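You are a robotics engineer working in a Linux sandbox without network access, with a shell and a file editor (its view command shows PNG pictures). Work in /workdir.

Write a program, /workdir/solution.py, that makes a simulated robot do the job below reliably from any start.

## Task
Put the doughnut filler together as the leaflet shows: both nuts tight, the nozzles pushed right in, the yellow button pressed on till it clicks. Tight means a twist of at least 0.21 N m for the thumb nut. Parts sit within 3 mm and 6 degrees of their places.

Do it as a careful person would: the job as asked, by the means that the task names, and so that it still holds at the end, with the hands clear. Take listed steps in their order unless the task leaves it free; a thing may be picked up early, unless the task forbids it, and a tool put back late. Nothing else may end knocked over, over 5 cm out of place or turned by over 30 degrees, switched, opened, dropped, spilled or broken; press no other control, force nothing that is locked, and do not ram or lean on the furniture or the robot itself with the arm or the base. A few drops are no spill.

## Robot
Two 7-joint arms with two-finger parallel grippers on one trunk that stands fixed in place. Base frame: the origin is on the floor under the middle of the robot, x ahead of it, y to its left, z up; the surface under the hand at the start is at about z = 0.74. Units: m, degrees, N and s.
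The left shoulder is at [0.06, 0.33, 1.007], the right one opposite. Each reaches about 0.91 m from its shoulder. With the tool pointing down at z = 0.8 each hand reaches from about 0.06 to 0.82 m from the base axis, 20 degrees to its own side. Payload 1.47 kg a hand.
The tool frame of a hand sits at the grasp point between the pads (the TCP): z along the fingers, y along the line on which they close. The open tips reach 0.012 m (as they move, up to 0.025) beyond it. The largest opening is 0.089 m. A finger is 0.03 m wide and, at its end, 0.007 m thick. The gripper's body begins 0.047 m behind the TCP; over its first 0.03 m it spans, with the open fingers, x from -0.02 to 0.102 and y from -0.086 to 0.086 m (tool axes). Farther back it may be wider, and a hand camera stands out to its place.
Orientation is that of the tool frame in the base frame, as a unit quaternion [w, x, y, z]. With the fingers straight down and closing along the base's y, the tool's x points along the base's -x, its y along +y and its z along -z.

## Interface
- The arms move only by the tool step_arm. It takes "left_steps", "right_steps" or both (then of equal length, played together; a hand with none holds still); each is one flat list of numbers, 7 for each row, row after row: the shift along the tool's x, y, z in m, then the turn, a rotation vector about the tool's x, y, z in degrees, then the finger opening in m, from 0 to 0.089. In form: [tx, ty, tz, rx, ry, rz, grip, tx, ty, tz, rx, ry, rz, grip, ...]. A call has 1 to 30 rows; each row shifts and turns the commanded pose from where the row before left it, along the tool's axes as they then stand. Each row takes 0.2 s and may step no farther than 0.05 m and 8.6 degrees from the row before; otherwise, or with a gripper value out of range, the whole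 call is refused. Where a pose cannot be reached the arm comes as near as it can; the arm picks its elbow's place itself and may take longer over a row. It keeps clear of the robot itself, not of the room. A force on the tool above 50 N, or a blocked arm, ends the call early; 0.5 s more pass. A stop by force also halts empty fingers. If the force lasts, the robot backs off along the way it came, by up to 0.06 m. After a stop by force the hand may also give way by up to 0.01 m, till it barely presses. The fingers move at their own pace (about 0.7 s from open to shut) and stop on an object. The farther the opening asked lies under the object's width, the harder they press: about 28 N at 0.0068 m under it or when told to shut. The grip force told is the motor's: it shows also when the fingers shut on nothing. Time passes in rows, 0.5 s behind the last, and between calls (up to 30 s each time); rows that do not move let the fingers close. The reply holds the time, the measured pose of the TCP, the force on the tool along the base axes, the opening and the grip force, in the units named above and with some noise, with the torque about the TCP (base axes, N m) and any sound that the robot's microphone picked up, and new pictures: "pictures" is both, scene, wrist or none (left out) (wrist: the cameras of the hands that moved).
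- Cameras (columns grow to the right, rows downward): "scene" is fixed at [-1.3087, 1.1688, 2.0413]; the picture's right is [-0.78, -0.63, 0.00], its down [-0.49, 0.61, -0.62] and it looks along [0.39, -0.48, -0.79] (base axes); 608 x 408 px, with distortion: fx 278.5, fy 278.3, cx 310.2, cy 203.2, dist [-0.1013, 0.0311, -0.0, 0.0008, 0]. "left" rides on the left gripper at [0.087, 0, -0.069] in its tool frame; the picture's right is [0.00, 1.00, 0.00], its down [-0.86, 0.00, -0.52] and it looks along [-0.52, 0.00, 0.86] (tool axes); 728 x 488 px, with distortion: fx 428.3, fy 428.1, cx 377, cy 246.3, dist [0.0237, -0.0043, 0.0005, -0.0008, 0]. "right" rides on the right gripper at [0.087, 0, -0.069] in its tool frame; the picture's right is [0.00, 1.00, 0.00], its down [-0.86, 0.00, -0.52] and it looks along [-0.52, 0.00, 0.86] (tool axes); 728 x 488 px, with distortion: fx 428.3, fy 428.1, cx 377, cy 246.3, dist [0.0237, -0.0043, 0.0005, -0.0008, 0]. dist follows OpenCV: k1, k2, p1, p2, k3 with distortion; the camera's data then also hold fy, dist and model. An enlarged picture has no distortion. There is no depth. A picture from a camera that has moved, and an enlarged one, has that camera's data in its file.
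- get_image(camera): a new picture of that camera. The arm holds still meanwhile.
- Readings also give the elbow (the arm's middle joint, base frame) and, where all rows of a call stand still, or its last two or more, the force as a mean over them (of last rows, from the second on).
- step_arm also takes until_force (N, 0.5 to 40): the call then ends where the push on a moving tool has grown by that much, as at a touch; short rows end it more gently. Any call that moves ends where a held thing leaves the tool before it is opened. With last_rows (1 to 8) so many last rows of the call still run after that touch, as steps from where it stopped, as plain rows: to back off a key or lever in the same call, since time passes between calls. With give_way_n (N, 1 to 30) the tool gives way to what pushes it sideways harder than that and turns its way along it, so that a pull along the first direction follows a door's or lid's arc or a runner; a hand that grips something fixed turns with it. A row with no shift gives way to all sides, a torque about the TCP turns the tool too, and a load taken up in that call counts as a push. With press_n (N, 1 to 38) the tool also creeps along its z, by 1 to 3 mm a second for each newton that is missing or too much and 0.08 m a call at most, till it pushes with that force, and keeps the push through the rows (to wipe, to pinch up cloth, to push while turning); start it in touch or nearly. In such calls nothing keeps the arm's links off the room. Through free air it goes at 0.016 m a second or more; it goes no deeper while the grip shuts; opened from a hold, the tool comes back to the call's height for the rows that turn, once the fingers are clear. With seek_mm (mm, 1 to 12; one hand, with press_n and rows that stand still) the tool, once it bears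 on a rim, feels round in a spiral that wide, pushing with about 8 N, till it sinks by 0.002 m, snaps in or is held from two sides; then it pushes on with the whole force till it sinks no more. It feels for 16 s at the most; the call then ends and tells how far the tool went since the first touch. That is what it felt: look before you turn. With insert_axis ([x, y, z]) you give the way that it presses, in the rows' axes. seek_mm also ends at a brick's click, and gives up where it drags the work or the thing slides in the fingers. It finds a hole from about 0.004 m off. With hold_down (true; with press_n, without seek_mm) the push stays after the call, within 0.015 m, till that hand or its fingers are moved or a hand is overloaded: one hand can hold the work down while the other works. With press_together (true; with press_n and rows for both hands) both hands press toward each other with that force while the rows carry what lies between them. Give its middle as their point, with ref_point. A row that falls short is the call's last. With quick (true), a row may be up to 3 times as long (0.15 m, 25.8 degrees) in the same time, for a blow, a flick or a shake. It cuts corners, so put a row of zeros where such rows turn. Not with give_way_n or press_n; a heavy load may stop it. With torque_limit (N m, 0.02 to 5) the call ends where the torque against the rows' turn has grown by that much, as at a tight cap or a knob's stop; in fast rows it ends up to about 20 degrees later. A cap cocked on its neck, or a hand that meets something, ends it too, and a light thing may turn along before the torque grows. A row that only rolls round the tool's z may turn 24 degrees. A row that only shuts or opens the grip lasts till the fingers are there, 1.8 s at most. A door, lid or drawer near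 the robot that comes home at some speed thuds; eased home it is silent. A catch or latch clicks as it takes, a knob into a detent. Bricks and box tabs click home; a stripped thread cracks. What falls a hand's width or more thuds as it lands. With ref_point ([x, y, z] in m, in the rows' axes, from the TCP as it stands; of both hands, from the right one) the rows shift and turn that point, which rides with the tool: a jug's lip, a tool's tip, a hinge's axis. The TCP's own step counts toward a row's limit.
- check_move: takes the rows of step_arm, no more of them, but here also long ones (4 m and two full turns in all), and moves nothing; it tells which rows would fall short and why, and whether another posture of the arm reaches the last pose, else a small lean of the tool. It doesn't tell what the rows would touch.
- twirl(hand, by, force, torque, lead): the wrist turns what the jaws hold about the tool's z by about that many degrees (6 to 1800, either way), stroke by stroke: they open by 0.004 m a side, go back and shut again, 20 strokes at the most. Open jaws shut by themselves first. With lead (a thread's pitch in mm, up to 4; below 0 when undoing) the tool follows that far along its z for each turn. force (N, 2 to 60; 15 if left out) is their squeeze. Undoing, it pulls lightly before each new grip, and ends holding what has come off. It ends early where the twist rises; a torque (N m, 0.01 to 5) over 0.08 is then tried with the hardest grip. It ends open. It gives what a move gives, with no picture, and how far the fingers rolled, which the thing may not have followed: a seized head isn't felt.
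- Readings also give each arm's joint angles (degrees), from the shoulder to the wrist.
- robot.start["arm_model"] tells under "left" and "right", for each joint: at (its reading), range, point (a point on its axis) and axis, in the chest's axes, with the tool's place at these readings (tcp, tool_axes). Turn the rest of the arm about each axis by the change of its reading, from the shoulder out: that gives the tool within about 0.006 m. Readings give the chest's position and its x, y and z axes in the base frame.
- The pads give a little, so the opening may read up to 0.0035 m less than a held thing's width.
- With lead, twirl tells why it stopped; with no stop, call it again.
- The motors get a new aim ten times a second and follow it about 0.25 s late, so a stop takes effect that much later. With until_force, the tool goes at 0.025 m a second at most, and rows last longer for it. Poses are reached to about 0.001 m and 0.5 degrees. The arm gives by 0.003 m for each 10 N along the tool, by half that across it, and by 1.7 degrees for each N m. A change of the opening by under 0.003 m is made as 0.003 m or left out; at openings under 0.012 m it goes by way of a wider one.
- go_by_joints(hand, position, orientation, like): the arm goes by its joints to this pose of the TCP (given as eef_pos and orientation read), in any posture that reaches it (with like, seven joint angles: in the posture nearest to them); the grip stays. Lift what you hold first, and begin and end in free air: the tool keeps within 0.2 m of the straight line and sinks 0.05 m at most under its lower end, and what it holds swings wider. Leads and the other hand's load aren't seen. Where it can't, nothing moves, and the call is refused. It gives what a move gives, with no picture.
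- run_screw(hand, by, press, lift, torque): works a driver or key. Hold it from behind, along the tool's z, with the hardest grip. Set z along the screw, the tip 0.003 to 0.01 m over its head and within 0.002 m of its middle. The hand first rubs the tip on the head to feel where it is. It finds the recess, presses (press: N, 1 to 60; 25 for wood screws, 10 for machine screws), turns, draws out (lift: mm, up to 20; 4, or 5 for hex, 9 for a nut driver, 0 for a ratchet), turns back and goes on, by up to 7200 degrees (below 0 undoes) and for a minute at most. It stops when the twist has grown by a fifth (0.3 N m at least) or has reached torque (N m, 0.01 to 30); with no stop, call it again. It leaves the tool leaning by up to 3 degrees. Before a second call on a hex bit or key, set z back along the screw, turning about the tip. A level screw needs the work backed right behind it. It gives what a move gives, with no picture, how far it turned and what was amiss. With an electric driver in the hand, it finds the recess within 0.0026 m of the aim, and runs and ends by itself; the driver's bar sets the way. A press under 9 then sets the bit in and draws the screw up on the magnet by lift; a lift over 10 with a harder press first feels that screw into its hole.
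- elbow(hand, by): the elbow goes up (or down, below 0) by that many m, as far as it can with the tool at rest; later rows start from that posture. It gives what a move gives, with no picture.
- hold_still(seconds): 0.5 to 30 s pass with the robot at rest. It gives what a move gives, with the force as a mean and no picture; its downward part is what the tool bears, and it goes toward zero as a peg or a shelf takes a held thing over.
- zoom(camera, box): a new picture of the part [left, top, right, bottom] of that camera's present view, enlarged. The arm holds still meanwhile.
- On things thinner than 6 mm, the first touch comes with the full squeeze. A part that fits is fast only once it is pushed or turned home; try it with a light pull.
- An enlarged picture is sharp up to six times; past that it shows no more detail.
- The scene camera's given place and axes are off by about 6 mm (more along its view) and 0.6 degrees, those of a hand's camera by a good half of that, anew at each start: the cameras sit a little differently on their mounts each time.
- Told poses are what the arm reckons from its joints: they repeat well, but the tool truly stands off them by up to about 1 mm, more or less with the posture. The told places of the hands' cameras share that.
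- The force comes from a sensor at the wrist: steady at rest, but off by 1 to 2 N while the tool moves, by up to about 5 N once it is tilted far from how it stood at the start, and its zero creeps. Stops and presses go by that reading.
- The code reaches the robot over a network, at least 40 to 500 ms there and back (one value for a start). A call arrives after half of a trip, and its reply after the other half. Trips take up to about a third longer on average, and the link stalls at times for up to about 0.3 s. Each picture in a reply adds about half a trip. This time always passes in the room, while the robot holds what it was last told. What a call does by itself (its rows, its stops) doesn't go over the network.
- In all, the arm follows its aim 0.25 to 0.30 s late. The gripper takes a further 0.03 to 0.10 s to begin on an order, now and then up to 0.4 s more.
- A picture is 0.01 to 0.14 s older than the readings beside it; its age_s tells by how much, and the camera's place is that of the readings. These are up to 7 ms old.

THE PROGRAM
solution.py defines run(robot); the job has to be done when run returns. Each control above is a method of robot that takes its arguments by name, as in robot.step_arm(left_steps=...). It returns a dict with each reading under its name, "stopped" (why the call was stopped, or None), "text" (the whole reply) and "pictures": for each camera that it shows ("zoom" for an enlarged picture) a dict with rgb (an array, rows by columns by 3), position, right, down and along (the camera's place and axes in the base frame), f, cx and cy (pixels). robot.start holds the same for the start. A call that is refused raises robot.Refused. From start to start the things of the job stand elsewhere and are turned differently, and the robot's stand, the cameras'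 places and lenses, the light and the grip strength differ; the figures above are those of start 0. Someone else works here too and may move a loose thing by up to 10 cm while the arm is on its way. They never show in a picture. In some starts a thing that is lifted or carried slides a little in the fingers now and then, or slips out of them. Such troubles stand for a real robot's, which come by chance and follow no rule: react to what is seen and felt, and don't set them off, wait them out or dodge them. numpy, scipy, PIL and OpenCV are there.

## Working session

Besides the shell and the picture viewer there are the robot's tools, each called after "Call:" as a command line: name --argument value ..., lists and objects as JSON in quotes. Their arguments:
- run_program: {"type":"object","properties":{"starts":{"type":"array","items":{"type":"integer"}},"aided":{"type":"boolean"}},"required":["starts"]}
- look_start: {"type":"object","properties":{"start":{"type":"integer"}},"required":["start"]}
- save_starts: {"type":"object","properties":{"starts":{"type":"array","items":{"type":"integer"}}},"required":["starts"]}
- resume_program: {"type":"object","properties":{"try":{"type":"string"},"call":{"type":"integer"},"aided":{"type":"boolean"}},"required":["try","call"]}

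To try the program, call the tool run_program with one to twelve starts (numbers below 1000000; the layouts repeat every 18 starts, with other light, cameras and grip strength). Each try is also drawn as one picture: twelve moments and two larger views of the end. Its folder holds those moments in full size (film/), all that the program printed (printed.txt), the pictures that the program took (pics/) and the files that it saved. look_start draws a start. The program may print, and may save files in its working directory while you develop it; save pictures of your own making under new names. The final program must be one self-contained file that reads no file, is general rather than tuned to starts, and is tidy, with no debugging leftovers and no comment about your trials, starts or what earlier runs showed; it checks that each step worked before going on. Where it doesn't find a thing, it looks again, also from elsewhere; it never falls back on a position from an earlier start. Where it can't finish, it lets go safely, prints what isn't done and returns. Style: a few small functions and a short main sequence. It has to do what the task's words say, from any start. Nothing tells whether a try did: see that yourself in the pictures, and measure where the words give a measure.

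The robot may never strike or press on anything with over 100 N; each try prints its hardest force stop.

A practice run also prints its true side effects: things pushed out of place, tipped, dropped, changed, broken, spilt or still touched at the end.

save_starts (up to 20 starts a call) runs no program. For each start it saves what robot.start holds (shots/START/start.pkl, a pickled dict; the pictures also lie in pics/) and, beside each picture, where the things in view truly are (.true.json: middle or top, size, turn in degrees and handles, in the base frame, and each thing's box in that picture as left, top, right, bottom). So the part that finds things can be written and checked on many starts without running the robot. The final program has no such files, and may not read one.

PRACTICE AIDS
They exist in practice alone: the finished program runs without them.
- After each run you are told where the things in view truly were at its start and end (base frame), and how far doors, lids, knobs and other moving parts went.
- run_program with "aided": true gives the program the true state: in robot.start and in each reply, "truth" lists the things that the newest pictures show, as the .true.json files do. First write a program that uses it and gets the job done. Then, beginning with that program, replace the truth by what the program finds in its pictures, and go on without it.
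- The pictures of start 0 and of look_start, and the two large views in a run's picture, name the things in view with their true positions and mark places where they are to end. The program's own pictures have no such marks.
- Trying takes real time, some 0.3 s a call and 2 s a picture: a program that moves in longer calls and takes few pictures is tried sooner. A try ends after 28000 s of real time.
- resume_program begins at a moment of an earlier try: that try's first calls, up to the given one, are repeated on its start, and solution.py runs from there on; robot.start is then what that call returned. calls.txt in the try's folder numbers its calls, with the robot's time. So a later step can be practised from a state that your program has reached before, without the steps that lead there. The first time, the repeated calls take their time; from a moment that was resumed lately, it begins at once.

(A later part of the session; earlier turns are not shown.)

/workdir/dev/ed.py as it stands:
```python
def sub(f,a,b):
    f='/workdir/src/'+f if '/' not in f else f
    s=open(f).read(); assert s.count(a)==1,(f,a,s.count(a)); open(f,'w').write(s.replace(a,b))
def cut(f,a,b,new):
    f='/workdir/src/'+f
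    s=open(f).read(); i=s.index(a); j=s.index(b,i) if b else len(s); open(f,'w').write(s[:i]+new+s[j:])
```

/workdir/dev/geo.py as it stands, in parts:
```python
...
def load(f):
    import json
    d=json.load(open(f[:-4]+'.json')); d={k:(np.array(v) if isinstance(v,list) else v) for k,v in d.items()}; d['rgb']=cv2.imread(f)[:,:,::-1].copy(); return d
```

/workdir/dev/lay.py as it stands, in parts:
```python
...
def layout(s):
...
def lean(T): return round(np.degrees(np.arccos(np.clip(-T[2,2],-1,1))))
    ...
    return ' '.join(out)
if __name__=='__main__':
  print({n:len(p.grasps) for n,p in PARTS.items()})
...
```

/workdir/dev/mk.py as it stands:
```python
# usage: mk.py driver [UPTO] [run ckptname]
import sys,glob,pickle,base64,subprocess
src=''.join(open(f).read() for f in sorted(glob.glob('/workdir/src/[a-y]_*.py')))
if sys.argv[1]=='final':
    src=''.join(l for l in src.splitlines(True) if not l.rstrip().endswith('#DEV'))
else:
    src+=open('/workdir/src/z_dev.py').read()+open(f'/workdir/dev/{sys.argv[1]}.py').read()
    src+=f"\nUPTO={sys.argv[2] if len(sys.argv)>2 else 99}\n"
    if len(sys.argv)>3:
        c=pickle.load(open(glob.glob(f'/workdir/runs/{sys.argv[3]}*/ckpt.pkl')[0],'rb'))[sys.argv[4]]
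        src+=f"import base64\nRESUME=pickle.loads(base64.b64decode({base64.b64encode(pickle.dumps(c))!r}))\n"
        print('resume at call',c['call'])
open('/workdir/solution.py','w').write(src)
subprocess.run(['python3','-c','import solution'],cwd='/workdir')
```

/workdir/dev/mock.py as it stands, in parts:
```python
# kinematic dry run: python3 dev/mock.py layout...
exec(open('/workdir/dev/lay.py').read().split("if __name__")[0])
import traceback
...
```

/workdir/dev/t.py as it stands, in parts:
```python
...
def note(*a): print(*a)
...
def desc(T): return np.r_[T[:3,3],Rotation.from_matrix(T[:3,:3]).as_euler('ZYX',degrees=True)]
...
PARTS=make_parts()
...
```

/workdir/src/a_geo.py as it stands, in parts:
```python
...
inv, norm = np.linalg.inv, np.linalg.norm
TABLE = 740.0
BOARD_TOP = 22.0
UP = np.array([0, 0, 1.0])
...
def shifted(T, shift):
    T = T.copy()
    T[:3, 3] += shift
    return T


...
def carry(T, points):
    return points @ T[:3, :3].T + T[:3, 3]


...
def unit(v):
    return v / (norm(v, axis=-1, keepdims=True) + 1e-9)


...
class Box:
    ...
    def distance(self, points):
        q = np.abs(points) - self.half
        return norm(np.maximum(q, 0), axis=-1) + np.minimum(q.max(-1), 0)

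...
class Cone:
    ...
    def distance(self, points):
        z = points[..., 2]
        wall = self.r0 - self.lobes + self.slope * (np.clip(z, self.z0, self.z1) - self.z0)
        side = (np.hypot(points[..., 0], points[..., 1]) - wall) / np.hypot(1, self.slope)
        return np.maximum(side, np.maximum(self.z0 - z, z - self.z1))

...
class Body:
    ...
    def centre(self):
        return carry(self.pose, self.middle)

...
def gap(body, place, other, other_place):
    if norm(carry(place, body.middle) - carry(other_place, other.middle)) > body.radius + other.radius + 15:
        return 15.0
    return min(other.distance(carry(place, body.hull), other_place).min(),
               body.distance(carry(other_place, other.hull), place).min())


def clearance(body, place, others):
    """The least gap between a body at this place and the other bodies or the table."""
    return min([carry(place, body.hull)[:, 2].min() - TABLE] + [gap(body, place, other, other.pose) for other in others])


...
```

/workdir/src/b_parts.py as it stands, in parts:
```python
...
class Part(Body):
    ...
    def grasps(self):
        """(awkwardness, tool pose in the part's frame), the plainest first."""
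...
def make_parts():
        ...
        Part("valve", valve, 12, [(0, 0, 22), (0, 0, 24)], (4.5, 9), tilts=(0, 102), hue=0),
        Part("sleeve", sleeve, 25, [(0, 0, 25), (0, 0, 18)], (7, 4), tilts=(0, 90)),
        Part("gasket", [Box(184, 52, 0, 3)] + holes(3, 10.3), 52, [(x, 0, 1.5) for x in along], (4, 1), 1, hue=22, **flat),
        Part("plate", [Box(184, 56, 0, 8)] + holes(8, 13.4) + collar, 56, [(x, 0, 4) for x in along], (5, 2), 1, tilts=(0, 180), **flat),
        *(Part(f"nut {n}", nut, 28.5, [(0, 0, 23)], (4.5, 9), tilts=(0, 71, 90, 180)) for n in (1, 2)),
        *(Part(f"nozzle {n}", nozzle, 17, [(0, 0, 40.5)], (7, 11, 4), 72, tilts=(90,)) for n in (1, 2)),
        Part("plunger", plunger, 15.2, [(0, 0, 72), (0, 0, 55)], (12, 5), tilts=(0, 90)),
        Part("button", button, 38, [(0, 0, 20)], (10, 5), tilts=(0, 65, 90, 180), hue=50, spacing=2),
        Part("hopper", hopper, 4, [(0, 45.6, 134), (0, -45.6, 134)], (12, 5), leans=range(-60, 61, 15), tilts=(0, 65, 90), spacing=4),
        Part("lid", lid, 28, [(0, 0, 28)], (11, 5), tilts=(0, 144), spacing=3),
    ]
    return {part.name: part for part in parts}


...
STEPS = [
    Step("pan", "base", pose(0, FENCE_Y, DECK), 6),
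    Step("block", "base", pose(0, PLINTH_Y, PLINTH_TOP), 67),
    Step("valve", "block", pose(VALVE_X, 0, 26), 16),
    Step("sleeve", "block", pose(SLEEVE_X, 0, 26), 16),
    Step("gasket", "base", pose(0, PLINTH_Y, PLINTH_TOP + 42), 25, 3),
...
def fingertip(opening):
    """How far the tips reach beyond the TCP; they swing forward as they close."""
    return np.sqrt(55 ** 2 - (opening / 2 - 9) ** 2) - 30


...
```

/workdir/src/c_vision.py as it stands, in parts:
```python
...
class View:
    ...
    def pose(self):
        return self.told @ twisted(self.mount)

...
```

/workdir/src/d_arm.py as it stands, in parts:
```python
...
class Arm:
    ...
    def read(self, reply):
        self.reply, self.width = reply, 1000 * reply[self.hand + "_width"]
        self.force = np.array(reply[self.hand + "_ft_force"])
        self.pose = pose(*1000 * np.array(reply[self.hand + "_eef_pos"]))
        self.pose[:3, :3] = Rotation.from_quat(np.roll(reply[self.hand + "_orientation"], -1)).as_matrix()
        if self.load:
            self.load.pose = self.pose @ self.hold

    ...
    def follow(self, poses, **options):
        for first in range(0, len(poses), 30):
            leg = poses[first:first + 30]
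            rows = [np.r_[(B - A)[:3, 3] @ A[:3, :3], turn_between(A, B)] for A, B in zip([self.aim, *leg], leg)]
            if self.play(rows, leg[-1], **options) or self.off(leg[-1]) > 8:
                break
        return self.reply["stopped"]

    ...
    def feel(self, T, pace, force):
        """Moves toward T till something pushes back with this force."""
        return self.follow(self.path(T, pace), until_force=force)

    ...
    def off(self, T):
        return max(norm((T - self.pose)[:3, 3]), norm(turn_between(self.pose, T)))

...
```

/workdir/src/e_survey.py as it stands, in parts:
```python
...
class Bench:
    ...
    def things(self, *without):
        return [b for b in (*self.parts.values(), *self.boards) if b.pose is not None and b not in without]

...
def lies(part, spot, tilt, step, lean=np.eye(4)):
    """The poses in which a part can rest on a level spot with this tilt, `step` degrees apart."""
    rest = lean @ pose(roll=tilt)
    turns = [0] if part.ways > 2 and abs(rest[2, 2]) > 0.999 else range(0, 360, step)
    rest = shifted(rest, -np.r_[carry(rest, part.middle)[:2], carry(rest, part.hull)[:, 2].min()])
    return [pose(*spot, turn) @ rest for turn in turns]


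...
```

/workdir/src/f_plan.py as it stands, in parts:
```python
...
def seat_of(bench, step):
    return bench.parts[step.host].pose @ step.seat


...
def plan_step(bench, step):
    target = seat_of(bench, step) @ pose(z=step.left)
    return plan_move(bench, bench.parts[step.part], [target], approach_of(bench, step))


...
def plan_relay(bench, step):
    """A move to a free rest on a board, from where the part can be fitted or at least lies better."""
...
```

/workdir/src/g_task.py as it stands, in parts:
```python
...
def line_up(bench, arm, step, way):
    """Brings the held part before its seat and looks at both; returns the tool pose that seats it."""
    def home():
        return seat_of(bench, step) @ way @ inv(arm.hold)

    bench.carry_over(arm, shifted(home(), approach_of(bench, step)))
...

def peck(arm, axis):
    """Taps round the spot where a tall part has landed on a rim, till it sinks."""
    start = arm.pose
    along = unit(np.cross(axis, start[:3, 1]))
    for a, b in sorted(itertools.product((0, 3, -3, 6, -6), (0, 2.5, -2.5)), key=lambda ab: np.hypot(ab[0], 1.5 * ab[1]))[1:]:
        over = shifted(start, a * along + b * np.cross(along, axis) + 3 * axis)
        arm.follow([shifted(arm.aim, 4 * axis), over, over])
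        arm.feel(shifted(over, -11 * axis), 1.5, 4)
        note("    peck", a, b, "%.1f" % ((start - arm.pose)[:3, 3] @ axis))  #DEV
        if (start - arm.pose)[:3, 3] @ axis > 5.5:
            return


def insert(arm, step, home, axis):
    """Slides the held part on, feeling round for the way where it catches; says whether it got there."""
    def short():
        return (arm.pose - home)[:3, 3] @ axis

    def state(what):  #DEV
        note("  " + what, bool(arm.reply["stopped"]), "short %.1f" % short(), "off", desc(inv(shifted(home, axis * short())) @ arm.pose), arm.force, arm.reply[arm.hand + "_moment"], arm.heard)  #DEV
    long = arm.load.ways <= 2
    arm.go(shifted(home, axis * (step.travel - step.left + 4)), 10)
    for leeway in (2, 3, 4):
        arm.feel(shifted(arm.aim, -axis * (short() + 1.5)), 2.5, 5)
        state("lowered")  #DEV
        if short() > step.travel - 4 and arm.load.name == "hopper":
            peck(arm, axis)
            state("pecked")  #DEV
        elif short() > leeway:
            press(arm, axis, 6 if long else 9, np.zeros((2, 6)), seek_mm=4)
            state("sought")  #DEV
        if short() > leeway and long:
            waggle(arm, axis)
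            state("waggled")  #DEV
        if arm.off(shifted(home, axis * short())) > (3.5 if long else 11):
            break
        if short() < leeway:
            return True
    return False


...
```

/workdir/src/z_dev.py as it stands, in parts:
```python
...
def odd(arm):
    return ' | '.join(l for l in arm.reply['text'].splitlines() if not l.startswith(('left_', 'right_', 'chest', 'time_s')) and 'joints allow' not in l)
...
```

```bash
cd /workdir && cat > /tmp/e.py <<'EOF'
exec(open('/workdir/dev/ed.py').read())
cut('g_task.py','def peck(arm, axis):','def insert(','''def peck(arm, home):
    """Taps round the collar with the hopper's spigot till that goes in; each tap narrows down where the hole is.

    The spigot lands on the rim, or a step lower if its pilot is in the hole; the hand may then give way by a step.
    """
    def within(radius, distance):
        return 1 / (1 + np.exp(5 * np.minimum(distance - radius, 10)))

    x, y, error = np.mgrid[-15:15.1:0.25, -15:15.1:0.25, -3:3.1:0.5]
    odds = (np.exp(-(x * x + y * y) / 4) + 0.05 * np.exp(-(x * x + y * y) / 50)) * np.exp(-error ** 2 / 4)
    for _ in range(25):
        dx, dy, short = (arm.pose - home)[:3, 3]
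        if short < 11:
            return
        miss = np.hypot(x - dx, y - dy)
        pilot, rim, lifted = (np.exp(-2 * (short - error - 17.7 - step) ** 2) for step in (-2.7, 0, 2.7))
        odds *= (0.01 + (rim + lifted / 5) * (1 - within(2.8, miss))
                 + (pilot + rim / 5) * within(2.8, miss)) * (1 - within(0.7, miss))
        odds = cv2.GaussianBlur(odds / odds.sum(), (0, 0), 0.6)
        home_in, near = (cv2.filter2D(odds.sum(2), -1, within(r, np.hypot(x, y)[..., 0])) for r in (0.7, 2.8))
        best = (3 * home_in + near * (1 - near)).argmax()
        over = shifted(home, [x[..., 0].flat[best], y[..., 0].flat[best], 23])
        note("    peck %.1f %.1f -> %.1f; next %.1f %.1f p %.2f %.2f" % (dx, dy, short, *(over - home)[:2, 3], home_in.flat[best], near.flat[best]), arm.force, odd(arm)[:200])  #DEV
        arm.follow([shifted(arm.aim, (23 - short) * UP), over, over])
        arm.feel(shifted(over, -14 * UP), 0.8, 3)


''')
sub('g_task.py','''        if short() > step.travel - 4 and arm.load.name == "hopper":
            peck(arm, axis)
            state("pecked")  #DEV
''','''        if short() > 11 and arm.load.name == "hopper":
            peck(arm, home)
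            state("pecked")  #DEV
''')
sub('g_task.py','''        if arm.off(shifted(home, axis * short())) > (3.5 if long else 11):
            break
''','''        if arm.off(shifted(home, axis * short())) > (3.5 if long else 15) or "hopper" in step.part and short() > 11:
            break
''')
sub('g_task.py','''    def home():
        return seat_of(bench, step) @ way @ inv(arm.hold)
''','''    def home():
        return shifted(seat_of(bench, step) @ way @ inv(arm.hold), (TABLE - bench.machine[0].pose[2, 3]) * UP)
''')
sub('b_parts.py','[(0, 45.6, 134), (0, -45.6, 134)], (12, 5)','[(0, 45.6, 134), (0, -45.6, 134)], (7, 0)')
EOF
python3 /tmp/e.py; grep -n "hopper" src/b_parts.py; python3 - <<'EOF'
exec(open('/workdir/dev/t.py').read())
h=PARTS['hopper']
for c,g in h.grasps[:12]: print(round(c,2),desc(g), 'tip z', carry(g,np.array([0,0,fingertip(4)]))[2])
EOF
```

```text
66:    hopper = turned((11, 0), (13, 2), (13, 18), (18.3, 18), (18.3, 36), (48, 79.8), (48, 146)) + [Cone(46.2, 146)]
81:        Part("hopper", hopper, 4, [(0, 45.6, 134), (0, -45.6, 134)], (7, 0), leans=range(-60, 61, 15), tilts=(0, 65, 90), spacing=4),
102:     "button": pose(-50, 8, 22), "hopper": pose(70, 105, 4), "lid": pose(-70, 105, 22)},
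121:    Step("hopper", "plate", pose(VALVE_X, 0, 6), 18),
122:    Step("lid", "hopper", pose(z=139), 7),
0.0 [ -0.    45.6  151.55 180.     0.   180.  ] tip z 127.0
0.35 [ -0.    45.6  158.55 180.     0.   180.  ] tip z 134.0
0.5 [ -4.54  45.6  150.95 180.    15.   180.  ] tip z 127.23851921597651
0.5 [-10.    45.6  151.55 180.     0.   180.  ] tip z 127.0
0.5 [ 10.    45.6  151.55 180.     0.   180.  ] tip z 127.0
0.5 [  4.54  45.6  150.95 180.   -15.   180.  ] tip z 127.23851921597651
0.85 [ -6.35  45.6  157.72 180.    15.   180.  ] tip z 134.0
0.85 [-10.    45.6  158.55 180.     0.   180.  ] tip z 134.0
0.85 [ 10.    45.6  158.55 180.     0.   180.  ] tip z 134.0
0.85 [  6.35  45.6  157.72 180.   -15.   180.  ] tip z 134.0
1.0 [ -8.78  45.6  149.2  180.    30.   180.  ] tip z 127.93782217350895
1.0 [-14.2   45.6  148.37 180.    15.   180.  ] tip z 124.65032876495133
```

```bash
cd /workdir && sed -i 's/\[(0, 45.6, 134), (0, -45.6, 134)\], (7, 0)/[(0, 45.6, 128), (0, -45.6, 128)], (16, 8)/' src/b_parts.py && python3 dev/mk.py r6 13 021_start40 hopper
```

```text
resume at call 376
```

Call:
resume_program --try "021_start40" --call 376

```text
start 40: the program ran to its end; ended at 1238 s after 27 calls; force stops 0; side effects: none; picture: runs/022_start40/film.png
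truly, at the start (base frame, m): doughnut filler base middle [0.606, 0.436, 0.804], turned 15.0 degrees; drip pan middle [0.515, 0.199, 0.772], turned -99.0 degrees; pump block middle [0.719, 0.713, 0.783], turned -94.0 degrees; red valve middle [0.498, 0.07, 0.775], turned -99.0 degrees; green sleeve middle [0.572, 0.058, 0.778], turned -99.0 degrees; gasket middle [0.531, 0.726, 0.771], turned -94.0 degrees; head plate middle [0.623, 0.72, 0.782], turned -94.0 degrees; custard hopper middle [0.727, 0.045, 0.817], turned -99.0 degrees; hopper lid middle [0.748, 0.183, 0.78], turned -99.0 degrees; plunger middle [0.639, 0.099, 0.792], turned -99.0 degrees; filling nozzle middle [0.794, 0.649, 0.779], turned -4.0 degrees; thumb nut middle [0.598, 0.226, 0.77], turned -99.0 degrees; thumb nut middle [0.587, 0.152, 0.77], turned -99.0 degrees; plunger button middle [0.649, 0.178, 0.776], turned -99.0 degrees; drying board middle [0.634, 0.13, 0.751], turned -99.0 degrees
truly, at the end (base frame, m): doughnut filler base middle [0.605, 0.436, 0.804], turned 14.0 degrees; pump block middle [0.596, 0.475, 0.821], turned 14.0 degrees; green sleeve middle [0.635, 0.484, 0.842], turned 166.0 degrees; head plate middle [0.595, 0.474, 0.857], turned 13.0 degrees; custard hopper middle [0.562, 0.467, 0.924], turned 148.0 degrees; hopper lid middle [0.748, 0.183, 0.78], turned -99.0 degrees; plunger middle [0.635, 0.484, 0.874], turned -16.0 degrees; thumb nut middle [0.52, 0.457, 0.868], turned 117.0 degrees; thumb nut middle [0.671, 0.493, 0.868], turned 75.0 degrees; plunger button middle [0.635, 0.484, 0.925], turned 119.0 degrees; drying board middle [0.659, 0.717, 0.761], turned -94.0 degrees
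```

```bash
cd /workdir && cut -c1-260 runs/022_start40/notes.txt
```

```text
[376 0s] == hopper 03:12:53 cpu 1
[378 1193s]   go: off by 3.1
[379 1194s]   go: off by 3.9
[381 1196s] pick hopper left lean 0 view 0 q 0.67 moved [-0.2  -0.88  0.    0.    0.    0.  ]
[384 1200s]   gripped 6.4 27.2 force [ 0.4  0.  -0.5] off [-0.24 -0.12 -1.05 -0.16 -0.13  0.22]
[385 1201s]   held view 1 q 0.63 side [-0.    0.68 -0.   -0.23  0.    0.  ] seen [ 0.16  0.06 -0.34  0.    0.05  0.08]
[386 1203s]   lifted 6.4 force [-0.1  0.  -3.3]
[389 1212s]   carried [174. 183. 211. 193. 183. 174. 200. 231. 245. 265. 315. 315. 315.] off 1.0  [ 17.2  20.5 -43.8  82.1  14.4  82.8 106.7]
[390 1213s]   machine view [2] q 0.47 moved [ 0.19 -0.08  0.35  0.06]
[390 1213s]   host q 0.80 moved [ 0.16 -0.19  0.    0.14]
[390 1213s]   hold view 2 q 0.38 0.65 slid 0.7 [-0.16 -0.3   0.22 -0.01 -0.19 -0.08]
[392 1216s]   machine view [2, 3] q 0.46 moved [-0.2   0.23  0.06 -0.08]
[392 1216s]   host q 0.77 moved [-0.   -0.12  0.    0.1 ]
[392 1216s]   hold view 3 q 0.18 0.68 slid 1.0 [ 0.46 -0.68  0.23 -0.   -0.21 -0.12]
[394 1220s]   lowered True short 15.5 off [ 0.8  -0.48  0.   -0.18 -0.19 -0.36] [ 0.6  0.1 -2.7] [0.03, -0.09, 0.01] 
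[394 1220s]     peck -0.9 0.2 -> 15.5; next 0.5 -0.2 p 0.12 0.68 [ 0.6  0.1 -2.7] stopped in row 6 (left hand): the force on the tool changed by as much as was asked; the commanded pose now lies on the row's line, as far along as the tool got
[396 1225s]     peck 0.4 -0.7 -> 15.0; next 0.5 1.0 p 0.13 0.65 [ 0.2  0.  -2.7] stopped in row 14 (left hand): the force on the tool changed by as much as was asked; the commanded pose now lies on the row's line, as far along as the tool got
[398 1231s]   pecked False short 8.7 off [ 0.21  1.45 -0.01  0.33 -0.41  0.17] [ 0.   0.1 -3. ] [-0.01, -0.05, -0.01] 
[399 1232s]   lowered False short -0.1 off [ 0.43  1.51 -0.01  0.33 -0.31  0.21] [0.3 0.1 0.2] [-0.01, 0.05, -0.02] 
[402 1236s]   machine view [4] q 0.40 moved [-0.22  0.3   0.31 -0.05]
[402 1236s]   placed view [4] q 0.83 misfit [ 0.2  -0.42  0.28]
[403 1238s] == end 03:14:01 cpu 4
```

```bash
cd /workdir && grep -H "slipped out" runs/*/printed.txt | grep -v "(test)" | cut -c1-200; for s in 36 37 39 40 41 43 44 46 47 50 51; do grep -H -A0 -E "^[a-z]+( [12])?: " runs/021_start$s/printed.txt | grep -vE "(left|right)_" | cut -c1-160; done
```

```text
runs/017_start4/printed.txt:gasket: the gasket slipped out of the fingers
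runs/017_start5/printed.txt:base: the base slipped out of the fingers
runs/017_start9/printed.txt:nut 1: the nut 1 slipped out of the fingers
runs/018_start22/printed.txt:plunger: the plunger slipped out of the fingers
runs/018_start23/printed.txt:base: the base slipped out of the fingers
runs/018_start24/printed.txt:pan: the pan slipped out of the fingers
runs/018_start24/printed.txt:pan: the pan slipped out of the fingers
runs/018_start25/printed.txt:base: the base slipped out of the fingers
runs/021_start39/printed.txt:button: the button slipped out of the fingers
runs/021_start41/printed.txt:base: the base slipped out of the fingers
runs/021_start44/printed.txt:plate: the plate slipped out of the fingers
runs/021_start44/printed.txt:lid: the lid slipped out of the fingers
runs/021_start36/printed.txt:button: the button is not where it was
runs/021_start37/printed.txt:nut 2: the nut 2 did not get tight (the arm was blocked (arm near the robot's body); the commanded pose is now the measured one)
--
runs/021_start37/printed.txt:button: the button is not where it was
runs/021_start39/printed.txt:button: the button slipped out of the fingers
runs/021_start40/printed.txt:hopper: the hopper does not go on
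--
runs/021_start40/printed.txt:lid: the filler is not where it was
runs/021_start41/printed.txt:base: the base slipped out of the fingers
runs/021_start43/printed.txt:valve: the valve is not between the fingers
runs/021_start44/printed.txt:block: the block is not where it was
--
runs/021_start44/printed.txt:plate: the plate slipped out of the fingers
--
runs/021_start44/printed.txt:hopper: the hopper is not where it was
--
runs/021_start44/printed.txt:hopper: the hopper does not go on
--
runs/021_start44/printed.txt:lid: the lid slipped out of the fingers
--
runs/021_start44/printed.txt:lid: no hand can bring the lid to its place
--
runs/021_start44/printed.txt:lid: no hand can bring the lid to its place
--
runs/021_start44/printed.txt:lid: no hand can bring the lid to its place
--
runs/021_start44/printed.txt:lid: no hand can bring the lid to its place
runs/021_start46/printed.txt:sleeve: the sleeve is not where it was
--
runs/021_start46/printed.txt:hopper: the hopper is not where it was
runs/021_start47/printed.txt:valve: the valve is not between the fingers
runs/021_start50/printed.txt:hopper: the hopper is not where it was
```

```bash
cd /workdir && grep -h -E "TEST DROP|  truth |SEEDED" runs/01[5-8]*/printed.txt | sed -E 's/ +/ /g; s/^\[[0-9]+ [0-9]+s\] //' | grep -A1 "TEST DROP" | grep truth | cut -c1-90 | sort | awk '{print}' | head -90
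```

```text
truth base [603. 90. 804.] -46.0 0 dist 9
truth block [420. -50. 809.] -176.0 0 dist 4
truth block [471. 265. 783.] -90.0 0 dist 2
truth block [587. 83. 863.] -114.0 29 dist 28
truth block [596. -91. 809.] 178.0 0 dist 28
truth block [683. 18. 861.] -78.0 27 dist 15
truth button [ 674. -248. 779.] 16.0 65 dist 199
truth button [ 681. -131. 776.] -78.0 0 dist 1
truth button [538. 339. 791.] -82.0 85 dist 51
truth gasket [292. 261. 771.] -90.0 0 dist 1
truth gasket [451. 556. 771.] -95.0 0 dist 0
truth gasket [477. 472. 760.] 29.0 36 dist 34
truth gasket [481. 75. 771.] -95.0 0 dist 1
truth gasket [509. 190. 776.] -49.0 18 dist 9
truth gasket [581. 577. 767.] -16.0 3 dist 11
truth gasket [617. 209. 786.] -100.0 4 dist 1
truth gasket [680. 198. 761.] -43.0 167 dist 76
truth hopper [ 692. -186. 835.] -12.0 0 dist 11
truth hopper [709. 68. 835.] -95.0 0 dist 13
truth lid [740. 194. 780.] -101.0 0 dist 1
truth nozzle 1 [561. 174. 771.] 85.0 58 dist 74
truth nozzle 1 [794. 648. 779.] 175.0 169 dist 17
truth nozzle 1 [827. 321. 771.] -66.0 41 dist 26
truth nozzle 2 [428. -84. 749.] 77.0 125 dist 169
truth nozzle 2 [485. 226. 771.] -34.0 11 dist 1
truth nozzle 2 [595. 186. 749.] -111.0 32 dist 39
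truth nozzle 2 [720. 534. 749.] 65.0 76 dist 41
truth nozzle 2 [786. 333. 771.] 171.0 129 dist 17
truth nut 1 [ 444. -199. 755.] -163.0 0 dist 1
truth nut 1 [773. -50. 755.] -170.0 180 dist 117
truth nut 2 [ 382. -205. 777.] -100.0 0 dist 1
truth nut 2 [ 468. -122. 755.] 160.0 180 dist 81
truth nut 2 [ 530. -364. 777.] -88.0 0 dist 2
truth nut 2 [ 647. -166. 777.] -87.0 0 dist 1
truth nut 2 [499. -44. 754.] -48.0 88 dist 85
truth nut 2 [501. 267. 783.] -20.0 0 dist 1
truth nut 2 [509. 162. 755.] 114.0 180 dist 76
truth nut 2 [626. -87. 755.] -90.0 180 dist 57
truth pan [ 572. -109. 772.] -73.0 0 dist 1
truth pan [501. -97. 765.] -30.0 17 dist 15
truth pan [572. 19. 798.] 25.0 21 dist 12
truth plate [383. 245. 782.] -91.0 0 dist 0
truth plate [467. 492. 755.] 36.0 176 dist 62
truth plate [519. 184. 750.] -95.0 172 dist 151
truth plate [714. 176. 762.] -23.0 164 dist 83
truth plunger [ 392. -249. 747.] 93.0 90 dist 117
truth plunger [502. 71. 810.] -61.0 0 dist 1
truth plunger [603. 92. 747.] 99.0 90 dist 150
truth plunger [638. 250. 810.] -51.0 0 dist 2
truth plunger [937. -30. 748.] 12.0 90 dist 274
truth sleeve [ 503. -294. 778.] -69.0 0 dist 4
truth sleeve [ 536. -471. 778.] -89.0 0 dist 2
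truth sleeve [ 644. -282. 775.] -167.0 90 dist 40
truth sleeve [517. 164. 756.] -70.0 0 dist 2
truth sleeve [654. -45. 756.] -82.0 0 dist 6
truth sleeve [682. -29. 756.] -104.0 180 dist 120
truth valve [ 464. -258. 771.] -44.0 102 dist 47
truth valve [452. 184. 748.] -97.0 102 dist 86
truth valve [502. -1. 785.] -18.0 0 dist 33
```

```bash
cd /workdir && cat > dev/drop.py <<'EOF'
# synthetic drops for the planner: drop.py n seed part:tilt ...
exec(open('/workdir/dev/lay.py').read().split("if __name__")[0])
def scene(name,tilt,rng):
    while True:
        s=int(rng.integers(18)); bench,_=layout(s)
        if s in (5,7,8):
            front=-unit(sum(b.pose[:3,1] for b in bench.boards)); bench.machine[0].pose=shifted(bench.machine[0].pose,front*55)
        step=[st for st in STEPS if st.part==name][0]
        for st in STEPS[:STEPS.index(step)]: bench.parts[st.part].pose=seat_of(bench,st); bench.machine.append(bench.parts[st.part])
        part=bench.parts[name]; others=bench.things(part)
        for _ in range(50):
            u=rng.random(); xy=(part.centre()*(1-u)+u*seat_of(bench,step)[:3,3])[:2]+rng.normal(size=2)*55
            z=TABLE+(BOARD_TOP if min(b.distance(np.array([[*xy,TABLE+10]]))[0] for b in bench.boards)<0 else 0)
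            Ls=lies(part,np.r_[xy,z],tilt,5); T=Ls[rng.integers(len(Ls))]
            if clearance(part,shifted(T,UP*0.5),others)>0.3:
                part.pose=T; return s,bench,step,part
def tiltof(T): return round(np.degrees(np.arccos(np.clip(T[2,2],-1,1))))
def solve(bench,step,part):
    out=[]
    for _ in range(4):
        p=plan_step(bench,step)
        if p: out.append(f"fit {p.arm.hand[0]}{lean(part.pose@GP(p))}/{lean(p.target@GP(p))}"); return True,out
        try: p=plan_relay(bench,step)
        except Setback: p=None
        if p is None and 'plan_handover' in globals():
            h=plan_handover(bench,step)
            if h: out.append(f"hand {h[0].arm.hand[0]}{lean(part.pose@GP(h[0]))}"); part.pose=shifted(h[1].target,-UP); continue
        if p is None: return False,out
        out.append(f"relay{tiltof(p.target)} {p.arm.hand[0]}{lean(part.pose@GP(p))}/{lean(p.target@GP(p))}"); part.pose=shifted(p.target,-UP)
    return False,out
def GP(p): return p.grasp.pose if hasattr(p.grasp,'pose') else p.grasp
if __name__=='__main__':
    n,seed=int(sys.argv[1]),int(sys.argv[2])
    for a in [a for a in sys.argv[3:] if a[0]!='-']:
        name,tilt=a.split(':'); name=name.replace('_',' '); ok=0; t0=time.time(); fails=[]; rel=0
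        for i in range(n):
            s,bench,step,part=scene(name,int(tilt),np.random.default_rng([seed,i])); c=part.centre(); ax=part.pose[:3,2]; t=time.time()
            near=min(gap(part,part.pose,o,o.pose) for o in bench.things(part) if o not in bench.boards or c[2]<762)
            good,out=solve(bench,step,part); ok+=good; rel+=len(out)-1
            if '-v' in sys.argv or not good: print('   ',i,'lay',s,c.round(),'axis %.0f'%np.degrees(np.arctan2(ax[1],ax[0])),'near %.0f'%near,good,out,'%.0fs'%(time.time()-t),flush=True)
        print(a,f'{ok}/{n} relays {rel}','%.0fs'%(time.time()-t0),flush=True)
EOF
export OMP_NUM_THREADS=1; (timeout 550 python3 dev/drop.py 6 0 nut_1:71 valve:102 plunger:90 -v > /tmp/o1.txt 2>&1 &) ; timeout 550 python3 dev/drop.py 6 0 nozzle_1:90 button:65 nut_1:180 -v > /tmp/o2.txt 2>&1; sleep 5; cat /tmp/o1.txt /tmp/o2.txt
```

```text
    0 lay 15 [ 584. -168.  753.] axis 135 near 10 True ['fit r4/75'] 3s
    1 lay 9 [537. 122. 753.] axis -130 near 15 True ['fit l11/60'] 9s
    2 lay 17 [415.  48. 753.] axis -65 near 15 True ['fit l41/30'] 10s
    3 lay 9 [482.  40. 775.] axis -5 near 15 True ['fit l26/45'] 12s
    4 lay 8 [645. -30. 753.] axis -135 near 5 False [] 22s
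    5 lay 12 [ 604. -147.  775.] axis 45 near 15 True ['fit r29/45'] 13s
nut_1:71 5/6 relays -1 69s
    0 lay 15 [ 462. -243.  770.] axis 170 near 15 True ['relay0 r72/30', 'fit r0/0'] 7s
    1 lay 9 [480.  37. 770.] axis -130 near 15 False [] 26s
    2 lay 17 [ 367. -336.  748.] axis -110 near 13 False [] 12s
    3 lay 9 [416. -84. 770.] axis -5 near 15 False [] 23s
    4 lay 8 [ 593. -169.  770.] axis -135 near 15 True ['relay0 r72/30', 'fit l0/0'] 9s
    5 lay 12 [ 379. -347.  748.] axis 45 near 15 False [] 8s
valve:102 2/6 relays -2 84s
    0 lay 15 [ 491. -244.  770.] axis 170 near 15 True ['fit l15/75'] 16s
    1 lay 9 [503.  40. 770.] axis -130 near 15 True ['fit r60/30'] 14s
    2 lay 17 [ 494. -290.  770.] axis -110 near 15 True ['fit r0/90'] 9s
    3 lay 9 [491. -60. 770.] axis -5 near 15 True ['fit r0/90'] 11s
    4 lay 8 [638. -52. 748.] axis -155 near 10 True ['relay0 l0/90', 'fit l15/15'] 4s
    5 lay 12 [ 600. -261.  770.] axis 45 near 4 True ['fit r0/90'] 8s
plunger:90 6/6 relays 1 63s
    0 lay 15 [731. 155. 770.] axis 135 near 15 True ['fit l0/0'] 1s
    1 lay 9 [813. 516. 748.] axis -0 near 15 False [] 4s
    2 lay 17 [702. 238. 748.] axis -145 near 15 False [] 9s
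    3 lay 9 [733. 461. 770.] axis 170 near 15 True ['fit l0/0'] 0s
    4 lay 8 [797. 293. 770.] axis -135 near 15 True ['fit l10/0'] 4s
    5 lay 12 [679.  46. 748.] axis 45 near 15 True ['fit l0/0'] 1s
nozzle_1:90 4/6 relays -2 20s
    0 lay 15 [ 601. -216.  778.] axis 135 near 9 True ['fit l20/45'] 15s
    1 lay 9 [502.  76. 778.] axis -130 near 15 True ['fit r50/15'] 8s
    2 lay 17 [498.  22. 756.] axis -65 near 15 True ['fit r35/30'] 11s
    3 lay 9 [490.  -4. 778.] axis -5 near 15 True ['fit r35/30'] 8s
    4 lay 8 [669. -47. 756.] axis -85 near 15 True ['fit r50/15'] 5s
    5 lay 12 [ 602. -225.  778.] axis 45 near 15 True ['fit r20/45'] 8s
button:65 6/6 relays 0 56s
    0 lay 15 [ 584. -168.  755.] axis -90 near 11 False [] 57s
    1 lay 9 [537. 122. 755.] axis -90 near 15 False [] 55s
    2 lay 17 [415.  48. 755.] axis -90 near 15 False [] 52s
    3 lay 9 [482.  40. 777.] axis -90 near 15 True ['relay90 l75/15', 'fit l21/75'] 89s
    4 lay 8 [645. -30. 755.] axis -90 near 4 False [] 56s
    5 lay 12 [ 604. -147.  777.] axis -90 near 15 True ['relay90 l75/15', 'fit l15/75'] 89s
nut_1:180 2/6 relays -2 398s
```

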